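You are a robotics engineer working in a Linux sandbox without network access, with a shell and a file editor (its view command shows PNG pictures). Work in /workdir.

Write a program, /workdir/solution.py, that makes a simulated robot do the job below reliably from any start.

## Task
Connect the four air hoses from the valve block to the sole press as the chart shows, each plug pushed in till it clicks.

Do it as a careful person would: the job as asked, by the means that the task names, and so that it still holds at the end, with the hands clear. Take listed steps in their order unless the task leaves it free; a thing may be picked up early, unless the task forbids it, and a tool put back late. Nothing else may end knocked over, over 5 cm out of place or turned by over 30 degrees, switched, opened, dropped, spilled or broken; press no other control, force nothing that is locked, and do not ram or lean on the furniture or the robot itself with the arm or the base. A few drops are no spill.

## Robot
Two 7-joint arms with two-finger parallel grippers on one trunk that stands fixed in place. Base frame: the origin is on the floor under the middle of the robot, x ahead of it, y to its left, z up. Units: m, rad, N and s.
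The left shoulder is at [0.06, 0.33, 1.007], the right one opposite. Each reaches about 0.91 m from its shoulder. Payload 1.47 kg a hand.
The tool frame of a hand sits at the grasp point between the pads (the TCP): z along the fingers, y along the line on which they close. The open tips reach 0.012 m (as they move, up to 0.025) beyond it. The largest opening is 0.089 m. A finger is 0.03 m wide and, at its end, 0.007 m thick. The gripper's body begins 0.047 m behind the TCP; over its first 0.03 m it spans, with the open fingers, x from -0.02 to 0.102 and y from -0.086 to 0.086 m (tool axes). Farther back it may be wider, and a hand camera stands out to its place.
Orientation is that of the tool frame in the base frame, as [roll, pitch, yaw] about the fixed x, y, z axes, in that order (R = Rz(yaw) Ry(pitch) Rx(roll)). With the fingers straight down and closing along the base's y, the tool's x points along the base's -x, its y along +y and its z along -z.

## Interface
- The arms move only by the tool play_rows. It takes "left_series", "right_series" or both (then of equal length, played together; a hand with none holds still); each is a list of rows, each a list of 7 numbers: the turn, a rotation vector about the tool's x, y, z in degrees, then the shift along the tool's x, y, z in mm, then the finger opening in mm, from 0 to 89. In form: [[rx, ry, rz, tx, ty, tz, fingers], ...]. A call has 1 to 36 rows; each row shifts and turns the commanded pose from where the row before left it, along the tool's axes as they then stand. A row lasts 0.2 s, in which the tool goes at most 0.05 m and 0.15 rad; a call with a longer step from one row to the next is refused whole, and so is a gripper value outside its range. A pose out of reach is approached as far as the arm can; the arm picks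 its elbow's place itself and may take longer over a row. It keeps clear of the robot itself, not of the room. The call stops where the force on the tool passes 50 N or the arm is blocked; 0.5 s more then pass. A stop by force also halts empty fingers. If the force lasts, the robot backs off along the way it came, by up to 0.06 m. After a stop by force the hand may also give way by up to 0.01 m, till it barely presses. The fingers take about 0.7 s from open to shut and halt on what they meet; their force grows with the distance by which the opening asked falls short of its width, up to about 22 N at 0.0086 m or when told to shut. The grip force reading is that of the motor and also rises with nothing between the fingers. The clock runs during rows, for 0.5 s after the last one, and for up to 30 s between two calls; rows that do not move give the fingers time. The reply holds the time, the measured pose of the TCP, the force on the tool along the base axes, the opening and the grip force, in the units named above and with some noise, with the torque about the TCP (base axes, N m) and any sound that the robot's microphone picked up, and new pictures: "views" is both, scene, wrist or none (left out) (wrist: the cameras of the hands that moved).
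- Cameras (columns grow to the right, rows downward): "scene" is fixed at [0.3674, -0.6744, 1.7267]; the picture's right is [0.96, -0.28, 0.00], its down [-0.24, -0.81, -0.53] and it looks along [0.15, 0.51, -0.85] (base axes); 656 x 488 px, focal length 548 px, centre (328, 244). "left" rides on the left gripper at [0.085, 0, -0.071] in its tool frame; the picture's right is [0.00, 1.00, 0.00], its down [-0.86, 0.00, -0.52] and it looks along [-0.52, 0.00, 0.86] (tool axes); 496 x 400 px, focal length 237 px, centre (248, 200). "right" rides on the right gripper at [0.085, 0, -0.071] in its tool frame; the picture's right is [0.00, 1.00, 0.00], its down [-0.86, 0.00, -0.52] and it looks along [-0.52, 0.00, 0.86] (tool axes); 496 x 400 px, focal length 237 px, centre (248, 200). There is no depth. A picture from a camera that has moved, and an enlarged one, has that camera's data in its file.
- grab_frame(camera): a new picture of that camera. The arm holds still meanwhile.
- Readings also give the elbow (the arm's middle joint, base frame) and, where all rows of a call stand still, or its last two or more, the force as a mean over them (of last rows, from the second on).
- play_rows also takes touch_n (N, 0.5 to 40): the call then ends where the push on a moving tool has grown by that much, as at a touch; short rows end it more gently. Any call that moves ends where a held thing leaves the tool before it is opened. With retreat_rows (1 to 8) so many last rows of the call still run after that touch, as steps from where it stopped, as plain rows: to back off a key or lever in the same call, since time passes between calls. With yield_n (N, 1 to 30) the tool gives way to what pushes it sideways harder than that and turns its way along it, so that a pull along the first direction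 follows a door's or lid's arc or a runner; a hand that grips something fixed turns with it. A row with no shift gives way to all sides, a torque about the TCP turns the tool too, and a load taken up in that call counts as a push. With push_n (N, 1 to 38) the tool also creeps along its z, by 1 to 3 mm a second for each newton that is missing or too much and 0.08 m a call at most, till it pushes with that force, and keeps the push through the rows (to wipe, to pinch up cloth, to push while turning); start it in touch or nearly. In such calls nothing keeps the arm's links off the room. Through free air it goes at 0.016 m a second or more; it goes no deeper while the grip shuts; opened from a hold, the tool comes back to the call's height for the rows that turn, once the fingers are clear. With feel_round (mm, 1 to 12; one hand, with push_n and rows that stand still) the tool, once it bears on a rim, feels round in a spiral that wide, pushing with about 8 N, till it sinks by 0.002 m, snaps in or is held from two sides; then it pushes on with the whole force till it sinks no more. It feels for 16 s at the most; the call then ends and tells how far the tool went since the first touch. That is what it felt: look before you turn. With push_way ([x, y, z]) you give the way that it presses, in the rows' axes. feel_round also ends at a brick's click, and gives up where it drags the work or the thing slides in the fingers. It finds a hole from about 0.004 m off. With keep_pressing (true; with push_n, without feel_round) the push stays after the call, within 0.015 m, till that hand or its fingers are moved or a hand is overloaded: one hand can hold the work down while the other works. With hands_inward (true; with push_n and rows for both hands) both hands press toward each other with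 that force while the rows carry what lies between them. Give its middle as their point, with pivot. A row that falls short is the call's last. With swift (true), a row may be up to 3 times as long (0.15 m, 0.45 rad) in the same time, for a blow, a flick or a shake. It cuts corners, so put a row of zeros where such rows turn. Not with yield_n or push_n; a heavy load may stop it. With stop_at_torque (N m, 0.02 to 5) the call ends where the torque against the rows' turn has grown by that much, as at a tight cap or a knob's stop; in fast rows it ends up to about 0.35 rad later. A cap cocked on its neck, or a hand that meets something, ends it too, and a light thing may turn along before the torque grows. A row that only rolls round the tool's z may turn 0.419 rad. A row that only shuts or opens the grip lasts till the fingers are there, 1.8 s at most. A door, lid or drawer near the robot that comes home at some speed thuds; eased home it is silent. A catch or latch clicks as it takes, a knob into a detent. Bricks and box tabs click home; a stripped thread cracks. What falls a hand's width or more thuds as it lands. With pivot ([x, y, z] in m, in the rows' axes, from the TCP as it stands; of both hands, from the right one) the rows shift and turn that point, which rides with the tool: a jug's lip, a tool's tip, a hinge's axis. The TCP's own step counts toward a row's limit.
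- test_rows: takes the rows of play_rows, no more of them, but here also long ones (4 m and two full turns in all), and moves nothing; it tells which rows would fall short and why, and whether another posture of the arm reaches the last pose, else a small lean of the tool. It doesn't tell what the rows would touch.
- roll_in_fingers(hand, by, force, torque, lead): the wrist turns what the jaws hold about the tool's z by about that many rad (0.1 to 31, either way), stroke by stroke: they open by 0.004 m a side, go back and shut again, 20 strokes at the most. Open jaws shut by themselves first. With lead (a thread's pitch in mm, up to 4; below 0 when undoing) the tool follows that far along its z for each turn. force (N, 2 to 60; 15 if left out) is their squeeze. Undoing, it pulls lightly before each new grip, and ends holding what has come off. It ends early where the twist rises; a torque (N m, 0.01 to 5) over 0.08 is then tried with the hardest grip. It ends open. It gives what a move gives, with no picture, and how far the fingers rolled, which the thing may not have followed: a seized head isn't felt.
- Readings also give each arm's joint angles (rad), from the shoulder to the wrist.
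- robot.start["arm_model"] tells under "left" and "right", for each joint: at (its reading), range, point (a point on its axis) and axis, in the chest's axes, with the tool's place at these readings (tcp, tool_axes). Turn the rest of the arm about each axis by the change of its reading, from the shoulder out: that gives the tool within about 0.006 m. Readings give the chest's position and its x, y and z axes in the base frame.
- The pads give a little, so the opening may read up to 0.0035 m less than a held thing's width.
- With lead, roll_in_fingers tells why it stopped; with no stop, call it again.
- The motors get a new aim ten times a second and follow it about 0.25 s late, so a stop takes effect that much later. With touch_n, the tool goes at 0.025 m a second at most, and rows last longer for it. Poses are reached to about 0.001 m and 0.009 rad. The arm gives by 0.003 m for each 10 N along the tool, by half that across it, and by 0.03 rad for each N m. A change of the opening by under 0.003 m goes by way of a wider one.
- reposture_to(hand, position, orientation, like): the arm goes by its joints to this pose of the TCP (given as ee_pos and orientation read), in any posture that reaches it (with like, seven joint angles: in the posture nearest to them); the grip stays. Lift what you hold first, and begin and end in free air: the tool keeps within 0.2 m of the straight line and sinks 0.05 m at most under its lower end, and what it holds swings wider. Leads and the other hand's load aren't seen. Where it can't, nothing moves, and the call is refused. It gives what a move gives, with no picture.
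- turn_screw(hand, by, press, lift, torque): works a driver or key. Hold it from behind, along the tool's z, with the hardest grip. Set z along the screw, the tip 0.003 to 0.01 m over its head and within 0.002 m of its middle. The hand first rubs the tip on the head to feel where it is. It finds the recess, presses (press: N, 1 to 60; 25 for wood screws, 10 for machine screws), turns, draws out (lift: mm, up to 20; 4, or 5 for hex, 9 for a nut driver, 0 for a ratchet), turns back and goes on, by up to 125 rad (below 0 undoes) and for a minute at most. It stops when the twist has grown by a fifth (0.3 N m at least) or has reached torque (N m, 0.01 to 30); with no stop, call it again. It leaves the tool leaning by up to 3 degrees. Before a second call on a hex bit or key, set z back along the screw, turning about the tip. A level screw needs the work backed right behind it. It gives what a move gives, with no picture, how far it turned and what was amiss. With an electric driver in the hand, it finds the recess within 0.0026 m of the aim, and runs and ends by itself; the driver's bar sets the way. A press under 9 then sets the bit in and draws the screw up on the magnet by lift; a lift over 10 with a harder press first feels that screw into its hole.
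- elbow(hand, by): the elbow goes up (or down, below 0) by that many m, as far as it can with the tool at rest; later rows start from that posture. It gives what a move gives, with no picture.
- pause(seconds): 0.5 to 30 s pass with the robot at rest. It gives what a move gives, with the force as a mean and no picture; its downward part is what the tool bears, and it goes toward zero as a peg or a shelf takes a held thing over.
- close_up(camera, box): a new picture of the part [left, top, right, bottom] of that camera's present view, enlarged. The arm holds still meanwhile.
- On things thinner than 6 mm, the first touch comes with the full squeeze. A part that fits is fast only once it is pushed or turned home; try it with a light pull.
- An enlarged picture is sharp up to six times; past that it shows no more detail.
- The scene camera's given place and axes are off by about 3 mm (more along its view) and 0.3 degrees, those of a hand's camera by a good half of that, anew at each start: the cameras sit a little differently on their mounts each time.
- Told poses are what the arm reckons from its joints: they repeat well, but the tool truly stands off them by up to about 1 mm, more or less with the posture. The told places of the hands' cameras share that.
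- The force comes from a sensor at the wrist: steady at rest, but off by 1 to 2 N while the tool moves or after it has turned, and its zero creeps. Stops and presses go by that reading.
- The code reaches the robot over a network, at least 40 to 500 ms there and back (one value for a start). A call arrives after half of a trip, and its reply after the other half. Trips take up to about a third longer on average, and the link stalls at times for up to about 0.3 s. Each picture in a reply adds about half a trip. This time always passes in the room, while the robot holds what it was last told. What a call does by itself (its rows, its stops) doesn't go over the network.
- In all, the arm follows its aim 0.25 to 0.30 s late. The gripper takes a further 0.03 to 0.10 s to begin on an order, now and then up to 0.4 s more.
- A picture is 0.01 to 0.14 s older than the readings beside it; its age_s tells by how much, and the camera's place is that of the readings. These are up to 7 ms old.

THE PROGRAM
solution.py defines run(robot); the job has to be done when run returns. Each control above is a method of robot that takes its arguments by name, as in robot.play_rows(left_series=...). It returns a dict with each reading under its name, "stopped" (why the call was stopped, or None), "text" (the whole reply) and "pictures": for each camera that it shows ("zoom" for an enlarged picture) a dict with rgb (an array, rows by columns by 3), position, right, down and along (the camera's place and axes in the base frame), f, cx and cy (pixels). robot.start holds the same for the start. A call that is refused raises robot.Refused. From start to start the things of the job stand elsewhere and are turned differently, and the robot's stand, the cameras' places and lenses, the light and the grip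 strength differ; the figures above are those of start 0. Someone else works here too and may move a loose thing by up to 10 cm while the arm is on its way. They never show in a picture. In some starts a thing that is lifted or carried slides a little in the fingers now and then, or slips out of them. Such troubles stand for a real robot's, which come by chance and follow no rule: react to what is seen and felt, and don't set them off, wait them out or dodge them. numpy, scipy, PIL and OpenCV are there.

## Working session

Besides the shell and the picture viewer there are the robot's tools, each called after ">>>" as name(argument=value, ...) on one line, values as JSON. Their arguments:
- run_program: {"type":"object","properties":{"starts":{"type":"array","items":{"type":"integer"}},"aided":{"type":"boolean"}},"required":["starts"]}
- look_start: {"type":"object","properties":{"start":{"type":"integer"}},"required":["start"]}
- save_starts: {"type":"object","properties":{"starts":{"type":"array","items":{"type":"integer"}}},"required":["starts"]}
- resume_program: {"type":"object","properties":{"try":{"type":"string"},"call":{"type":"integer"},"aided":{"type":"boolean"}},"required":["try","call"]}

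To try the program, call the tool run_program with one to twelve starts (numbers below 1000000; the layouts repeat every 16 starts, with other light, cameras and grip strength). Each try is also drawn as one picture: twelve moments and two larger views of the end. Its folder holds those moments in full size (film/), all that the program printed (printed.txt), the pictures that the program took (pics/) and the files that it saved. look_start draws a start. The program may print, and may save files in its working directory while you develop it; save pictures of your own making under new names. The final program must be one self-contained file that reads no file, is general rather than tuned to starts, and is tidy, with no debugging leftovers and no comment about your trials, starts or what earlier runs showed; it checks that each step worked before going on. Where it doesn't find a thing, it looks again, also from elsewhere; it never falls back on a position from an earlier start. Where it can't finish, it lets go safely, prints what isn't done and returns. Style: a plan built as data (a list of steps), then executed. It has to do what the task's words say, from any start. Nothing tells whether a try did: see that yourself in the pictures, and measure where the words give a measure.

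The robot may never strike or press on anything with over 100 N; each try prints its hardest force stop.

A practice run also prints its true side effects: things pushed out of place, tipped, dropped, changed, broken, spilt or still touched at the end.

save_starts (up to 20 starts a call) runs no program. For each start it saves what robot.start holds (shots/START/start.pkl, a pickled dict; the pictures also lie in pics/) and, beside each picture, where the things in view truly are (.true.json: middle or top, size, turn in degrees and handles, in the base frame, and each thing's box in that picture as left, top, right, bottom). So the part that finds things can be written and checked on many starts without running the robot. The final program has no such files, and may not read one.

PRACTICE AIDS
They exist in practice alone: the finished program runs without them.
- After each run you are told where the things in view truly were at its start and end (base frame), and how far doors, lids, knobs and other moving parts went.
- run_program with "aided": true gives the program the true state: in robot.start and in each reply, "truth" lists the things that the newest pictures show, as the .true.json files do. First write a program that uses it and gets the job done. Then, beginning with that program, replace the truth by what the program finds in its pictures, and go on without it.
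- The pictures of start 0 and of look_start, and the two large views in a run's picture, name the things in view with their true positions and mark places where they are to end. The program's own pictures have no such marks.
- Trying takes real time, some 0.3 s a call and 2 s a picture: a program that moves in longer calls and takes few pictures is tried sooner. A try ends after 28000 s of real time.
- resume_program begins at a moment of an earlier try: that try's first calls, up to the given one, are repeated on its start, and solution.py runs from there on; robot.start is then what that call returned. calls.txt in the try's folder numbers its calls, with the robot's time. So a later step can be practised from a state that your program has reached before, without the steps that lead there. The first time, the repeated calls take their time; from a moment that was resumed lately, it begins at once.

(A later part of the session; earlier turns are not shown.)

View /tmp/m.png

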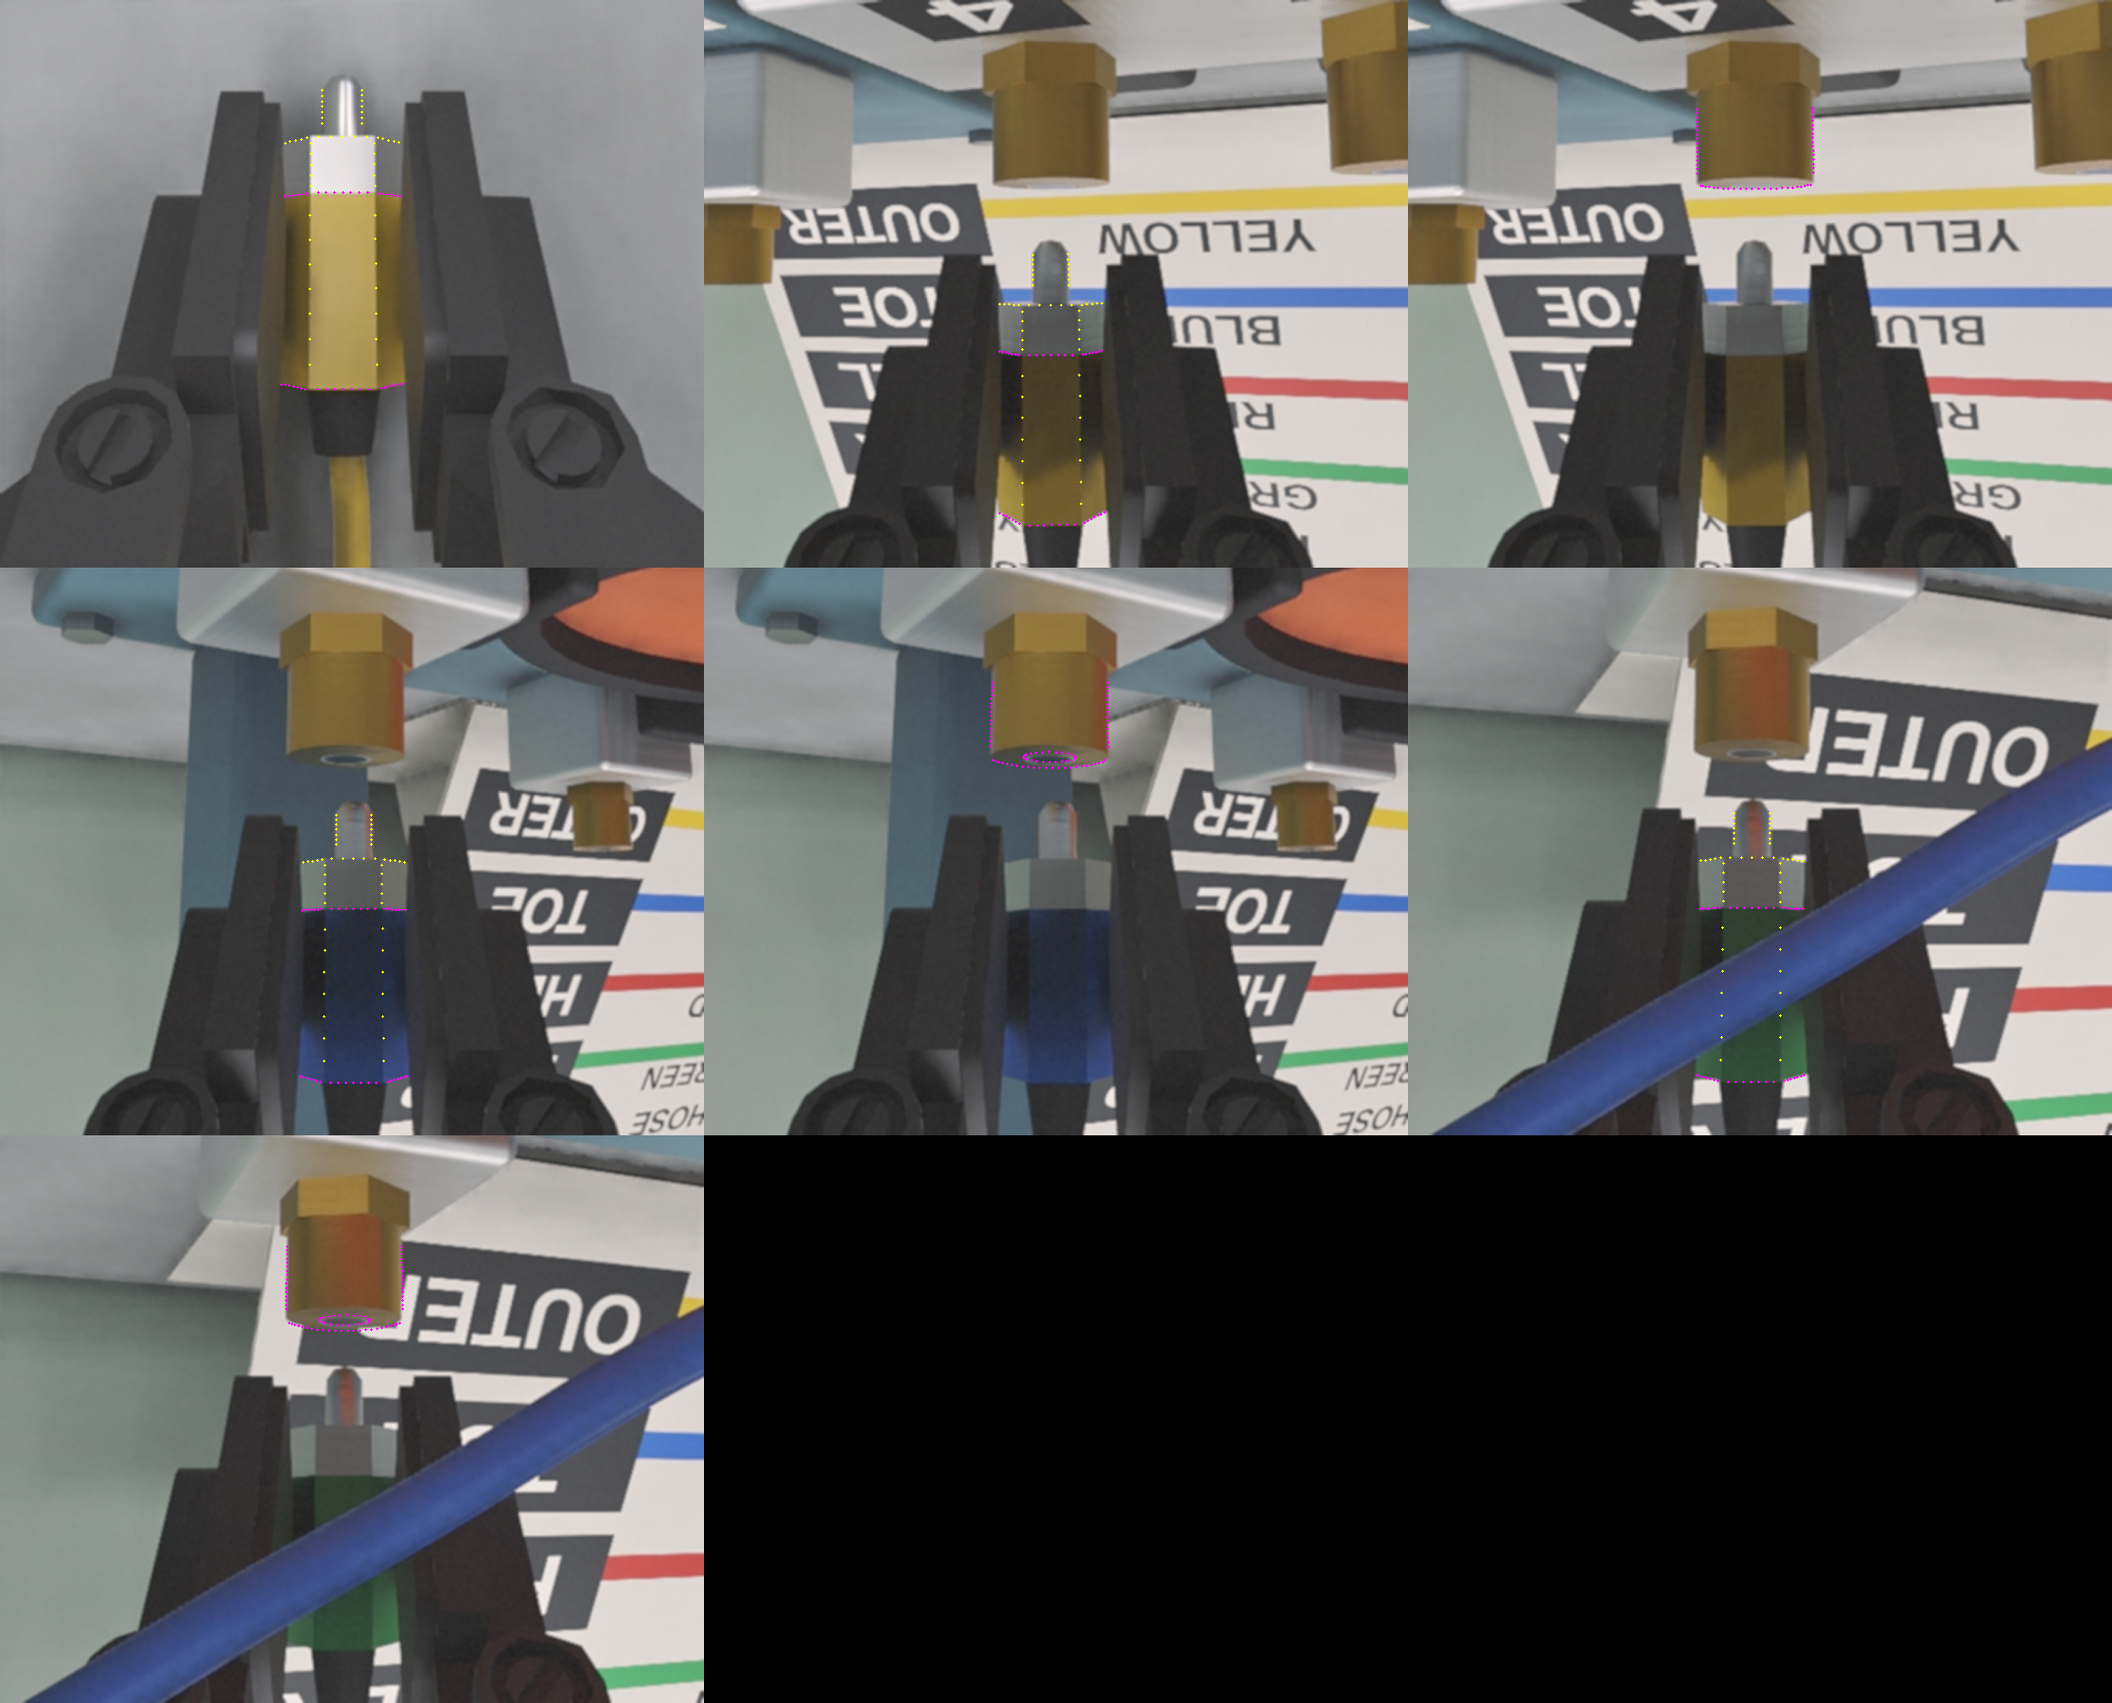

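```bash
cd /workdir/dev; ls -la; cat build.sh; cat p1_geo.py; cat p2_vision.py
```

```text
total 148
drwxr-xr-x 2 agent agent  4096 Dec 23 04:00 .
drwxr-xr-x 7 agent agent  4096 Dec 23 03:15 ..
-rwxr-xr-x 1 agent agent   331 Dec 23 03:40 build.sh
-rw-r--r-- 1 agent agent  1226 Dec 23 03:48 e1.py
-rw-r--r-- 1 agent agent   687 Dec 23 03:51 e2.py
-rw-r--r-- 1 agent agent   971 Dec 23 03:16 geo.py
-rw-r--r-- 1 agent agent  3782 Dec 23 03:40 hook.py
-rw-r--r-- 1 agent agent  1469 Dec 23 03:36 layouts.py
-rw-r--r-- 1 agent agent   668 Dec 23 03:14 mont.py
-rw-r--r-- 1 agent agent  4583 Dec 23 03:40 p1_geo.py
-rw-r--r-- 1 agent agent 20388 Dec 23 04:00 p2_vision.py
-rw-r--r-- 1 agent agent  7787 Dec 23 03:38 p3_arm.py
-rw-r--r-- 1 agent agent  9268 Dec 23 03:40 p4_cell.py
-rw-r--r-- 1 agent agent 13496 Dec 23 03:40 p5_job.py
-rw-r--r-- 1 agent agent  4511 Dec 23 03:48 s0.py
-rw-r--r-- 1 agent agent  1514 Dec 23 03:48 show.py
-rw-r--r-- 1 agent agent  1192 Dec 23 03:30 t_fing.py
-rw-r--r-- 1 agent agent  1928 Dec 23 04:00 t_fit.py
-rw-r--r-- 1 agent agent  1157 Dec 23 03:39 t_plan.py
-rw-r--r-- 1 agent agent  2309 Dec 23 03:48 t_vis.py
-rw-r--r-- 1 agent agent  1147 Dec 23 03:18 x1.py
-rw-r--r-- 1 agent agent   814 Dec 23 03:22 x2.py
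-rw-r--r-- 1 agent agent   557 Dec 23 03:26 x3.py
-rw-r--r-- 1 agent agent  4755 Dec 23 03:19 x_lib.py
#!/bin/bash
cd /workdir
cat dev/p1_geo.py > solution.py; echo >> solution.py; cat dev/p2_vision.py >> solution.py; echo >> solution.py; cat dev/p3_arm.py dev/p4_cell.py dev/p5_job.py >> solution.py
for x in "$@"; do cat dev/$x.py >> solution.py; done
python -c "import ast;ast.parse(open('solution.py').read())"; wc -l solution.py
"""Connect the four air hoses between the valve block and the sole press as the chart shows.

The plugs lie flat and the sockets point up. A hand therefore takes a plug leaning back over the
hose, swings it upright, lines the pin up with the socket by its own camera and pushes until the
latch is heard. Lengths are in metres, angles in radians and forces in newtons.
"""
import itertools
from collections import namedtuple

import cv2
import numpy as np
from scipy.optimize import least_squares
from scipy.spatial.transform import Rotation

HANDS = ("left", "right")
COLOURS = ("green", "red", "blue", "yellow")
AHEAD, LEFT, UP = np.eye(3)
BENCH_GUESS = 0.74          # a standard bench; its real height is measured

# A plug, along its own z from the middle of the coloured hexagon toward the pin.
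BODY, COLLAR, TIP, BOOT = 0.0115, 0.0185, 0.0285, -0.0195
FLAT, CORNER, PIN = 0.007, 0.00808, 0.0027      # radii
HOSE_RADIUS = 0.0023
SOCKET_RADIUS, RING_RADIUS, SOCKET_HEIGHT = 0.0088, 0.00385, 0.021

# The two fixtures in their own axes (x away from the worker, z up from the bench): the top of
# each socket, and their solid parts as boxes (x from, x to, y from, y to, height). The press's
# last box keeps the hands away from what stands behind it.
VALVE_BLOCK = dict(
    name="valve block",
    ports={"1": (0, 0.075, 0.056), "2": (0, 0.025, 0.056),
           "3": (0, -0.025, 0.056), "4": (0, -0.075, 0.056)},
    boxes=[(-0.037, 0.019, -0.105, 0.105, 0.036), (0.019, 0.054, -0.09, 0.09, 0.033),
           (-0.02, 0.002, -0.125, 0.125, 0.006)])
SOLE_PRESS = dict(
    name="sole press",
    ports={"INNER": (0.09, 0, 0.072), "OUTER": (-0.09, 0, 0.072),
           "HEEL": (0, 0.173, 0.072), "TOE": (0.004, -0.143, 0.072)},
    boxes=[(-0.117, 0.134, -0.171, 0.2, 0.012), (-0.055, 0.055, -0.103, 0.133, 0.028),
           (0.05, 0.11, -0.019, 0.019, 0.05), (-0.11, -0.05, -0.019, 0.019, 0.05),
           (-0.019, 0.019, 0.133, 0.193, 0.05), (-0.019, 0.019, -0.162, -0.103, 0.05),
           (0.09, 0.175, -0.13, -0.083, 0.365), (0.175, 0.6, -0.2, 0.8, 0.3)])

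# The hand in tool axes.
FINGER_HALF, FINGER_END, FINGER_THICK = 0.015, 0.0248, 0.0075
WIDE_OPEN = 0.089
CAMERA_PLACE = np.array([0.085, 0, -0.071])
CAMERA_AXES = np.array([[0, 1, 0], [-0.8563, 0, -0.5165], [-0.5165, 0, 0.8563]]).T
OPEN_TIPS_SPAN = 0.104                                  # between their outer corners
OPEN_TIPS_MIDDLE = np.array([0, 0.0184, 0.1057])        # in camera axes

Pose = namedtuple("Pose", "place axes")


class Setback(Exception):
    """A step did not work; it may be tried again."""


# ---------------------------------------------------------------- geometry

def length(v):
    return np.linalg.norm(v, axis=-1)


def unit(v):
    v = np.asarray(v, float)
    return v / np.maximum(length(v), 1e-12)[..., None]


def turn(vector):
    return cv2.Rodrigues(np.asarray(vector, float))[0]


def turn_vector(matrix):
    return cv2.Rodrigues(np.ascontiguousarray(matrix))[0][:, 0]


def heading(v):
    return np.arctan2(v[1], v[0])


def toward(angle):
    return np.array([np.cos(angle), np.sin(angle), 0.0])


def wrap(angle):
    return (angle + np.pi) % (2 * np.pi) - np.pi


def axes_from(z, near_x):
    z = unit(z)
    x = unit(near_x - z * (near_x @ z))
    return np.column_stack([x, np.cross(z, x), z])


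def compose(a, b):
    return Pose(a.place + a.axes @ b.place, a.axes @ b.axes)


def inverse(a):
    return Pose(-a.axes.T @ a.place, a.axes.T)


def shifted(a, by):
    return Pose(a.place + by, a.axes)


def placed(a, points):
    return a.place + np.asarray(points, float) @ a.axes.T


def between(a, b, part):
    return Pose(a.place + part * (b.place - a.place),
                a.axes @ turn(part * turn_vector(a.axes.T @ b.axes)))


def subdivide(start, goals, step=0.025, swing=0.1):
    """The poses from start through all goals, in steps no longer than step and swing."""
    poses = []
    for goal in goals:
        count = 1 + int(max(length(goal.place - start.place) / step,
                            length(turn_vector(start.axes.T @ goal.axes)) / swing))
        poses += [between(start, goal, (i + 1) / count) for i in range(count)]
        start = goal
    return poses


def looking(eye, target):
    """The tool pose that puts the hand's camera at eye, with target upright in mid picture."""
    along = unit(target - eye)
    right = unit(np.cross(-AHEAD, along))
    axes = np.column_stack([right, np.cross(along, right), along]) @ CAMERA_AXES.T
    axes = axes_from(axes[:, 2], axes[:, 0])
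    return Pose(eye - axes @ CAMERA_PLACE, axes)


# ---------------------------------------------------------------- pictures

# Hue, half its range in degrees, and the least saturation.
TINTS = dict(red=(-3, 14, 0.3), yellow=(52, 11, 0.3), green=(137, 24, 0.3), blue=(224, 15, 0.36),
             brass=(41, 13, 0.27))


class View:
    """A picture with its camera."""

    def __init__(self, shot, gains=1.0, offset=(0, 0, 0)):
        self.axes = np.column_stack([shot["right"], shot["down"], shot["along"]])
        self.eye = np.asarray(shot["position"]) + self.axes @ offset
        self.focal = shot["f"]
        self.centre = np.array([shot["cx"], shot["cy"]]) - 0.5
        self.rgb = cv2.GaussianBlur((shot["rgb"] * gains).astype(np.float32), (0, 0), 0.7)
        self.hsv = cv2.cvtColor(self.rgb, cv2.COLOR_RGB2HSV)
        self.bright = np.ascontiguousarray(self.hsv[..., 2])
        self.size = np.array(self.bright.shape[::-1])
        self.tints = {}

    def project(self, points):
        local = (points - self.eye) @ self.axes
        return self.centre + self.focal * local[..., :2] / np.maximum(local[..., 2:], 1e-3)

    def shows(self, points, border=0):
        pixels = self.project(points)
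        return np.all((pixels >= border) & (pixels <= self.size - 1 - border), axis=-1)

    def ray(self, pixels):
        flat = (np.asarray(pixels) - self.centre) / self.focal
        return unit(flat @ self.axes[:, :2].T + self.axes[:, 2])

    def on_level(self, pixels, level):
        ray = self.ray(pixels)
        return self.eye + ray * (level - self.eye[2]) / np.minimum(ray[..., 2:], -1e-3)

    def grain(self, point):
        """The size of a pixel at that point."""
        return (point - self.eye) @ self.axes[:, 2] / self.focal

    def tint(self, name):
        """How strongly each pixel has this colour."""
        if name not in self.tints:
            hue, spread, least = TINTS[name]
            off = np.abs((self.hsv[..., 0] - hue + 180) % 360 - 180)
            saturation = self.hsv[..., 1]
            self.tints[name] = (saturation * self.bright * np.clip((spread - off) / 4 + 0.5, 0, 1)
                                * np.clip(2 * saturation / least - 0.8, 0, 1))
        return self.tints[name]

    def mask(self, name):
        tint = self.tint(name)
        nearby = cv2.dilate(tint, np.ones((5, 5)))
        vivid = self.hsv[..., 1] > TINTS[name][2]
        return ((tint > np.maximum(14, 0.35 * nearby)) & vivid).astype(np.uint8)

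    def read(self, image, points):
        return sample(image, self.project(points))


def sample(image, pixels):
    grid = np.asarray(pixels, np.float32)
    flat = grid.reshape(-1, grid.shape[-2], 2)
    return cv2.remap(np.asarray(image, np.float32), flat, None, cv2.INTER_LINEAR,
                     borderMode=cv2.BORDER_REPLICATE).reshape(grid.shape[:-1] + image.shape[2:])


def blobs(mask, least=1):
    """The pixels (column, row) of each connected part of a mask."""
    count, labels, stats, _ = cv2.connectedComponentsWithStats(mask.astype(np.uint8))
    found = []
    for label in range(1, count):
        left, top, width, height, area = stats[label]
        if area >= least:
            part = labels[top:top + height, left:left + width] == label
            found.append(np.argwhere(part)[:, ::-1] + (left, top))
    return found


def grey_gains(rgb):
    """The channel gains that take a camera's colour cast off the grey things that it sees."""
    pixels = rgb.reshape(-1, 3)[::5].astype(float)
    gains = np.ones(3)
    for tolerance in (0.25, 0.12):
        even = pixels * gains
        grey = (np.ptp(even, axis=1) < tolerance * even.max(1)) & (np.abs(even.max(1) - 155) < 85)
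        if grey.any():
            gains = 1 / np.median(pixels[grey] / pixels[grey].mean(1, keepdims=True), axis=0)
    return gains


def mount_offset(views):
    """How far a hand's camera sits from its told place, judged by the open fingertips."""
    bright = np.max([view.bright for view in views], axis=0)
    view, fine, corners = views[0], 8, []
    for side in (-1, 1):
        tip = OPEN_TIPS_MIDDLE + (side * OPEN_TIPS_SPAN / 2, 0, 0)
        first = view.centre + view.focal * tip[:2] / tip[2] + (-side * 30, -14)
        rows, columns = np.mgrid[:44 * fine, :60 * fine] / fine
        patch = sample(bright, first + np.dstack([side * columns, rows]))
        black, light = np.percentile(patch, (8, 65))
        parts = blobs(patch < black + 0.4 * (light - black), 200 * fine ** 2)
        if light < black + 50 or len(parts) != 1:
            return None
        outer = np.zeros(len(patch))
        np.maximum.at(outer, parts[0][:, 1], parts[0][:, 0])
        top = np.argmax(np.bincount(parts[0][:, 1]) > 6 * fine)
        flank = np.arange(top + 3 * fine, min(top + 17 * fine, len(patch)))
        if top == 0 or len(flank) < 8 * fine:
            return None
        line = np.polyfit(flank, outer[flank], 1)
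        if abs(line[0] - 0.64) > 0.1 or np.std(outer[flank] - np.polyval(line, flank)) > 2.5:
            return None
        corners.append(first + np.array([side * np.polyval(line, top), top]) / fine)
    depth = OPEN_TIPS_SPAN * view.focal / (corners[1][0] - corners[0][0])
    middle = (np.mean(corners, axis=0) - view.centre) / view.focal
    return OPEN_TIPS_MIDDLE - depth * np.r_[middle, 1] if abs(corners[0][1] - corners[1][1]) < 2.5 else None


# ---------------------------------------------------------------- finding the fixtures

def spot_fixture(view, fixture, bench):
    """The rough pose of a fixture from the pattern of its brass sockets, or None."""
    pattern = np.array(list(fixture["ports"].values()))
    level = bench + pattern[0, 2] - SOCKET_HEIGHT / 2
    spots = []
    for blob in blobs(cv2.morphologyEx(view.mask("brass"), cv2.MORPH_CLOSE, np.ones((2, 2))), 6):
        spot = view.on_level(blob.mean(0), level)
        if 0.009 < (np.ptp(blob, axis=0).max() + 1) * view.grain(spot) < 0.045:
            spots.append(spot)
    best, least = None, 0.008
    span = pattern[-1] - pattern[0]
    for first, last in itertools.permutations(spots, 2):
        yaw = wrap(heading(last - first) - heading(span))
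        if abs(length(last - first) - length(span)) > 0.015 or abs(yaw) > np.pi / 3:
            continue
        axes = turn(yaw * UP)
        pose = Pose((first + last - axes @ (pattern[0] + pattern[-1])) / 2, axes)
        miss = length(placed(pose, pattern)[:, None] - spots).min(1).max()
        if miss < least:
            best, least = Pose(np.r_[pose.place[:2], bench], axes), miss
    return best


def socket_mouth(view, near, reach):
    """The pixel of the socket's hole nearest to a point, and how clearly it shows (up to 1)."""
    cell = 0.0005
    half = int((reach + 0.01) / cell)
    rows, columns = np.mgrid[-half:half + 1, -half:half + 1] * cell
    grid = near + np.dstack([rows, columns, 0 * rows])
    brass = view.read(view.tint("brass"), grid)
    brass /= np.maximum(cv2.dilate(brass, np.ones((15, 15))), 30)
    radius = np.hypot(*np.mgrid[-18:19, -18:19]) * cell
    face, hole = (radius > 0.005) & (radius < 0.008), radius < 0.003
    inside = cv2.filter2D(brass, -1, hole / hole.sum())
    angle = np.arctan2(*np.mgrid[-18:19, -18:19])
    sectors = [face & (np.cos(angle - k * np.pi / 3) > 0.8) for k in range(6)]
    around = np.array([cv2.filter2D(brass, -1, sector / sector.sum()) for sector in sectors])
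    score = cv2.GaussianBlur((around.min(0) + around.mean(0)) / 2 - inside, (0, 0), 1)
    best = np.unravel_index(score.argmax(), score.shape)
    return view.project(grid[best]), score[best]


def measure_fixture(view, fixture, rough):
    """The pose of a fixture, with the bench's height, from the holes of its sockets, or None."""
    pattern = np.array(list(fixture["ports"].values()))
    mouths = [socket_mouth(view, port, 0.018) for port in placed(rough, pattern)]
    seen = [score > 0.3 for _, score in mouths]
    if sum(seen) < 3:
        return None
    pixels = np.array([pixel for pixel, _ in mouths])[seen]

    def pose(x):
        return Pose(rough.place + x[:3], turn(x[3] * UP) @ rough.axes)

    fit = least_squares(lambda x: (view.project(placed(pose(x), pattern[seen])) - pixels).ravel(),
                        np.zeros(4))
    return pose(fit.x) if np.abs(fit.fun).max() * view.grain(rough.place) < 0.0015 else None


# ---------------------------------------------------------------- reading the chart

def print_pattern(ink):
    """Lettering cut to its outline and scaled, so that two can be compared by a dot product."""
    left, top, width, height = cv2.boundingRect(ink.astype(np.uint8))
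    if width < 3 or height < 3:
        return np.zeros(32 * 96)
    cut = ink[top:top + height, left:left + width].astype(np.float32)
    cut = cv2.GaussianBlur(cut, (0, 0), height / 12, borderType=cv2.BORDER_CONSTANT)
    cut = cv2.resize(cut, (96, 32), interpolation=cv2.INTER_AREA).ravel()
    return unit(cut - cut.mean())


def read_labels(cells, words):
    """Which of the words stands in each black cell, or None where that isn't plain."""
    seen, known = [], []
    for cell in cells:
        dark = cell < np.mean(np.percentile(cell, (5, 95)))
        parts = blobs(dark, 50)
        if not parts:
            return None
        box = np.zeros(cell.shape, np.uint8)
        cv2.fillConvexPoly(box, cv2.convexHull(max(parts, key=len).astype(np.int32)), 1)
        seen.append(print_pattern(cv2.erode(box, np.ones((7, 7)), borderValue=0) & ~dark))
    for word in words:
        sheet = np.zeros((120, 500), np.uint8)
        cv2.putText(sheet, word, (20, 95), cv2.FONT_HERSHEY_SIMPLEX, 3, 1, 11)
        known.append(print_pattern(sheet))
    likeness = np.array(seen) @ np.array(known).T
    ranked = sorted((sum(likeness[row, k] for row, k in enumerate(order)), order)
                    for order in itertools.permutations(range(len(words))))
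    (second, _), (best, order) = ranked[-2:]
    return [words[k] for k in order] if best > 0.4 * len(words) and best > second + 0.2 else None


def read_chart(view):
    """The chart's rows, one for each valve in turn, as (valve, hose colour, cylinder), or None."""
    bars = []
    for colour in COLOURS:
        lines = []
        for blob in blobs(view.mask(colour), 80):
            short, long = sorted(cv2.minAreaRect(blob.astype(np.float32))[1])
            if 7 * short < long < 40 * short and len(blob) > 0.7 * (short + 1) * (long + 1):
                middle = blob.mean(0)
                along = np.linalg.svd(blob - middle, full_matrices=False)[2][0]
                along *= np.sign((view.ray(middle - along) - view.ray(middle + along)) @ LEFT)
                lines.append((len(blob), colour, [middle - along * long / 2, middle + along * long / 2]))
        if not lines:
            return None
        bars.append(max(lines, key=lambda line: line[0])[1:])
    across = bars[0][1][1] - bars[0][1][0]
    bars.sort(key=lambda bar: bar[1][0] @ (-across[1], across[0]))
    ends = np.float32([end for _, pair in bars for end in pair])
    square = np.float32([(x, 50 + 80 * row) for row in range(4) for x in (110, 430)])
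    warp = cv2.findHomography(ends, square)[0]
    if warp is None or length(cv2.perspectiveTransform(ends[None], warp)[0] - square).max() > 10:
        return None
    rows = np.split(cv2.warpPerspective(view.bright, warp, (660, 320), borderValue=255), 4)
    cylinders = read_labels([row[:, 430:635] for row in rows], list(SOLE_PRESS["ports"]))
    return cylinders and list(zip(VALVE_BLOCK["ports"], [colour for colour, _ in bars], cylinders))


# ---------------------------------------------------------------- finding plugs

def spot_plugs(view, colour, level):
    """Rough poses of the plugs of one colour, taken to lie flat with their axis at that level."""
    mask = view.mask(colour)
    fine = cv2.resize(mask.astype(np.float32), None, fx=2, fy=2, interpolation=cv2.INTER_CUBIC) > 0.5
    pixels = np.dstack(np.meshgrid(np.arange(view.size[0]), np.arange(view.size[1])))
    grain = cv2.resize(np.minimum(view.grain(view.on_level(pixels, level)), 0.004), None, fx=2, fy=2)
    thickness = cv2.distanceTransform(fine.astype(np.uint8), cv2.DIST_L2, 5) * grain / 2
    angles = np.radians(np.arange(0, 360, 4))
    along = np.array([toward(angle) for angle in angles])
    across = np.cross(UP, along)
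    plugs = []
    for core in blobs(thickness > 0.0047, 3):
        centre = view.on_level((core.mean(0) - 0.5) / 2, level)
        if np.ptp(core, axis=0).max() * view.grain(centre) / 2 > 0.032:
            continue

        def mean(image, stations, sides):
            s, t = np.array(list(itertools.product(stations, sides))).T / 1000
            return view.read(image, centre + along[:, None] * s[:, None] + across[:, None] * t[:, None]).mean(1)

        light = mean(view.bright, (-6, 0, 6), (0,)).mean()
        body = mean(mask, (-10, -6, 6, 10), (-6, 0, 6))
        clear = 1 - mean(mask, (-8, 0, 8), (-12, -10, 10, 12))
        collar = 1 - mean(mask, (18, 21, 24, 27), (-2, 0, 2))
        boot = mean(view.bright < 0.5 * light, (-18, -16, -14), (-2, 0, 2))
        hose = np.max([mean(mask, (-23, -26, -29, -32), (side,)) * (1 - abs(side) / 10)
                       for side in range(-3, 4)], axis=0)
        score = 2 * body + clear + collar + boot + hose
        best = score.argmax()
        if body[best] > 0.7 and clear[best] > 0.5 and hose[best] + boot[best] > 0.6:
            plugs.append((score[best], Pose(centre, axes_from(along[best], UP))))
    return [plug for _, plug in sorted(plugs, key=lambda pair: -pair[0])]


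# ---------------------------------------------------------------- fitting shapes to edges

Edges = namedtuple("Edges", "points along inner tinted")


def edge(first, last, inner=None, count=7):
    """Points on a straight edge; with inner, the colour lies on that point's side of it."""
    first, last = np.asarray(first, float), np.asarray(last, float)
    points = first + np.linspace(0.12, 0.88, count)[:, None] * (last - first)
    return Edges(points, np.tile(unit(last - first), (count, 1)),
                 np.tile(first if inner is None else inner, (count, 1)), np.full(count, inner is not None))


def join(edges):
    return Edges(*(np.concatenate(part) for part in zip(*edges)))


def plug_outline(eye, held=False):
    """The edges of a plug that show from eye, in its own axes; fingers shade a held one's sides."""
    faces = [toward(k * np.pi / 3) for k in range(6)]
    facing = [unit(eye - FLAT * face) @ face > 0 for face in faces]
    edges = []
    for k in range(6):
        before, after = (CORNER * toward((k + side) * np.pi / 3) for side in (-0.5, 0.5))
        if facing[k]:
            for station in (BODY, -BODY):
                edges.append(edge(before + station * UP, after + station * UP, FLAT * faces[k]))
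            edges.append(edge(before + COLLAR * UP, after + COLLAR * UP, count=5))
        if facing[k] and facing[(k + 1) % 6]:
            edges.append(edge(after - BODY * UP, after + BODY * UP))
            edges.append(edge(after + BODY * UP, after + COLLAR * UP, count=5))
        elif (facing[k] or facing[(k + 1) % 6]) and not held:
            edges.append(edge(after - BODY * UP, after + BODY * UP, np.zeros(3), 14))
    if held:
        for side in (-PIN, PIN):
            rim = side * unit(np.cross(UP, eye))
            edges.append(edge(rim + (COLLAR + 0.002) * UP, rim + (TIP - 0.002) * UP))
    return join(edges)


def socket_outline(eye):
    """The edges of a socket's brass that show from eye, from the middle of its top."""
    facing = heading(eye)
    edges = []
    for side in (-1, 1):
        rim = SOCKET_RADIUS * toward(facing + side * np.arccos(min(1, SOCKET_RADIUS / length(eye[:2]))))
        edges.append(edge(rim, rim - 0.013 * UP, -0.006 * UP, 16))
    far = facing + np.pi if eye[2] > 0 else facing
    arcs = [(SOCKET_RADIUS, far + np.linspace(-1.3, 1.3, 24), lambda point: point - 0.002 * UP)]
    if unit(eye)[2] > 0.15:
        arcs.append((RING_RADIUS, np.linspace(0, 2 * np.pi, 24, endpoint=False), lambda point: 2 * point))
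    for radius, angles, inner in arcs:
        points = radius * np.array([toward(angle) for angle in angles])
        edges.append(Edges(points, unit(np.cross(UP, points)), inner(points), np.full(len(points), True)))
    return join(edges)


def trace_edges(view, colour, pose, edges, reach):
    """Search across each edge point: its pixel, the edge's normal, and how sure it is (0 to 1)."""
    pixels = view.project(placed(pose, edges.points))
    along = unit(view.project(placed(pose, edges.points + 1e-4 * edges.along)) - pixels)
    normal = along[:, ::-1] * (1, -1)
    inward = np.sum((view.project(placed(pose, edges.inner)) - pixels) * normal, axis=1) > 0
    normal[inward] *= -1
    span = max(3.0, reach / view.grain(pose.place))
    offsets = np.arange(-np.ceil(span) - 4, np.ceil(span) + 4.1, 0.5)
    lines = pixels[:, None] + offsets[:, None] * normal[:, None]
    rgb = np.mean([sample(view.rgb, lines + k * along[:, None]) for k in range(-3, 4)], axis=0)
    rgb = cv2.blur(rgb, (3, 1))
    hue, saturation, bright = np.moveaxis(cv2.cvtColor(rgb, cv2.COLOR_RGB2HSV), 2, 0)
    off = np.abs((hue - TINTS[colour][0] + 180) % 360 - 180)
    tint = saturation * bright / (bright + 25) * np.clip((40 - off) / 20, 0, 1)
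    slope = length(rgb[:, 6:-10] - rgb[:, 10:-6])
    contrast = slope / (bright[:, 8:-8] + 25)
    ends = (tint[:, 16:] < 0.6 * tint[:, :-16]) & (tint[:, :-16] > 0.1)
    sure = np.clip(contrast / 0.08 - 0.3, 0, 1) * np.where(edges.tinted[:, None] & ~ends, 0.2, 1)
    sure *= (slope >= np.roll(slope, 1, 1)) & (slope > np.roll(slope, -1, 1))
    sure[:, [0, -1]] = 0
    offsets = offsets[8:-8]
    best = np.argmax(sure * np.sqrt(contrast) * np.exp(-(offsets / span) ** 2), axis=1)
    index = np.arange(len(best))
    low, top, high = (slope[index, best + k] for k in (-1, 0, 1))
    shift = offsets[best] + 0.25 * np.clip((high - low) / np.maximum(2 * top - low - high, 1e-9), -1, 1)
    return pixels + shift[:, None] * normal, normal, sure[index, best] * view.shows(placed(pose, edges.points), 5)


def fit_shape(views, colour, outline, guess, doubt, reaches):
    """Fit a shape's pose to its edges in the views.

    doubt is how far guess may be off along and about its own axes. Returns the pose and the
    share of the outline that the last view bears out.
    """
    doubt, x = np.asarray(doubt), np.zeros(6)

    def pose(x):
        return compose(guess, Pose(x[:3] * doubt[:3], turn(x[3:] * doubt[3:])))

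    def misses(x, view, edges, pixels, normal, _):
        return np.sum((view.project(placed(pose(x), edges.points)) - pixels) * normal, axis=1)

    for reach in reaches:
        traces = []
        for view in views:
            edges = outline(placed(inverse(pose(x)), view.eye))
            pixels, normal, sure = trace_edges(view, colour, pose(x), edges, reach)
            traces.append((view, edges, pixels, normal, sure * (edges.tinted | (reach < 0.002))))
        used = np.concatenate([trace[-1] for trace in traces])
        slack = max(0.6, 0.15 * reach / views[-1].grain(guess.place))
        for _ in range(5):
            miss, *moved = (np.concatenate([misses(x + step, *trace) for trace in traces])
                            for step in 1e-3 * np.eye(7, 6, -1))
            slopes = (np.array(moved) - miss) * 1e3
            weighted = slopes * used / (1 + (miss / slack) ** 2)
            x = x - np.linalg.solve(weighted @ slopes.T + np.eye(6), weighted @ miss + x)
    borne_out = traces[-1][-1] * np.exp(-(misses(x, *traces[-1]) / 1.5) ** 2)
    return pose(x), 0.6 * borne_out[edges.tinted].mean() + 0.4 * borne_out.mean()


def fit_plug(view, colour, guess, held=False):
    """The exact pose of a plug near guess, however it has rolled, tipped or slid, or None."""
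    doubt = (0.004, 0.0015, 0.004, 0.05, 0.2, 0.2) if held else (0.02, 0.008, 0.008, 0.2, 0.2, 0.2)
    best, most = None, 0.45
    for slide, tip, roll in itertools.product((0, 0.007, -0.007), (0, 0.5, -0.5), (0, 0.35, -0.35)):
        start = compose(guess, Pose(slide * UP, turn(tip * LEFT) @ turn(roll * UP)))
        plug, support = fit_shape([view], colour, lambda eye: plug_outline(eye, held), start, doubt,
                                  (0.005, 0.003, 0.0015, 0.0008))
        if support > most:
            best, most = plug, support
        if most > 0.82:
            break
    return best
```

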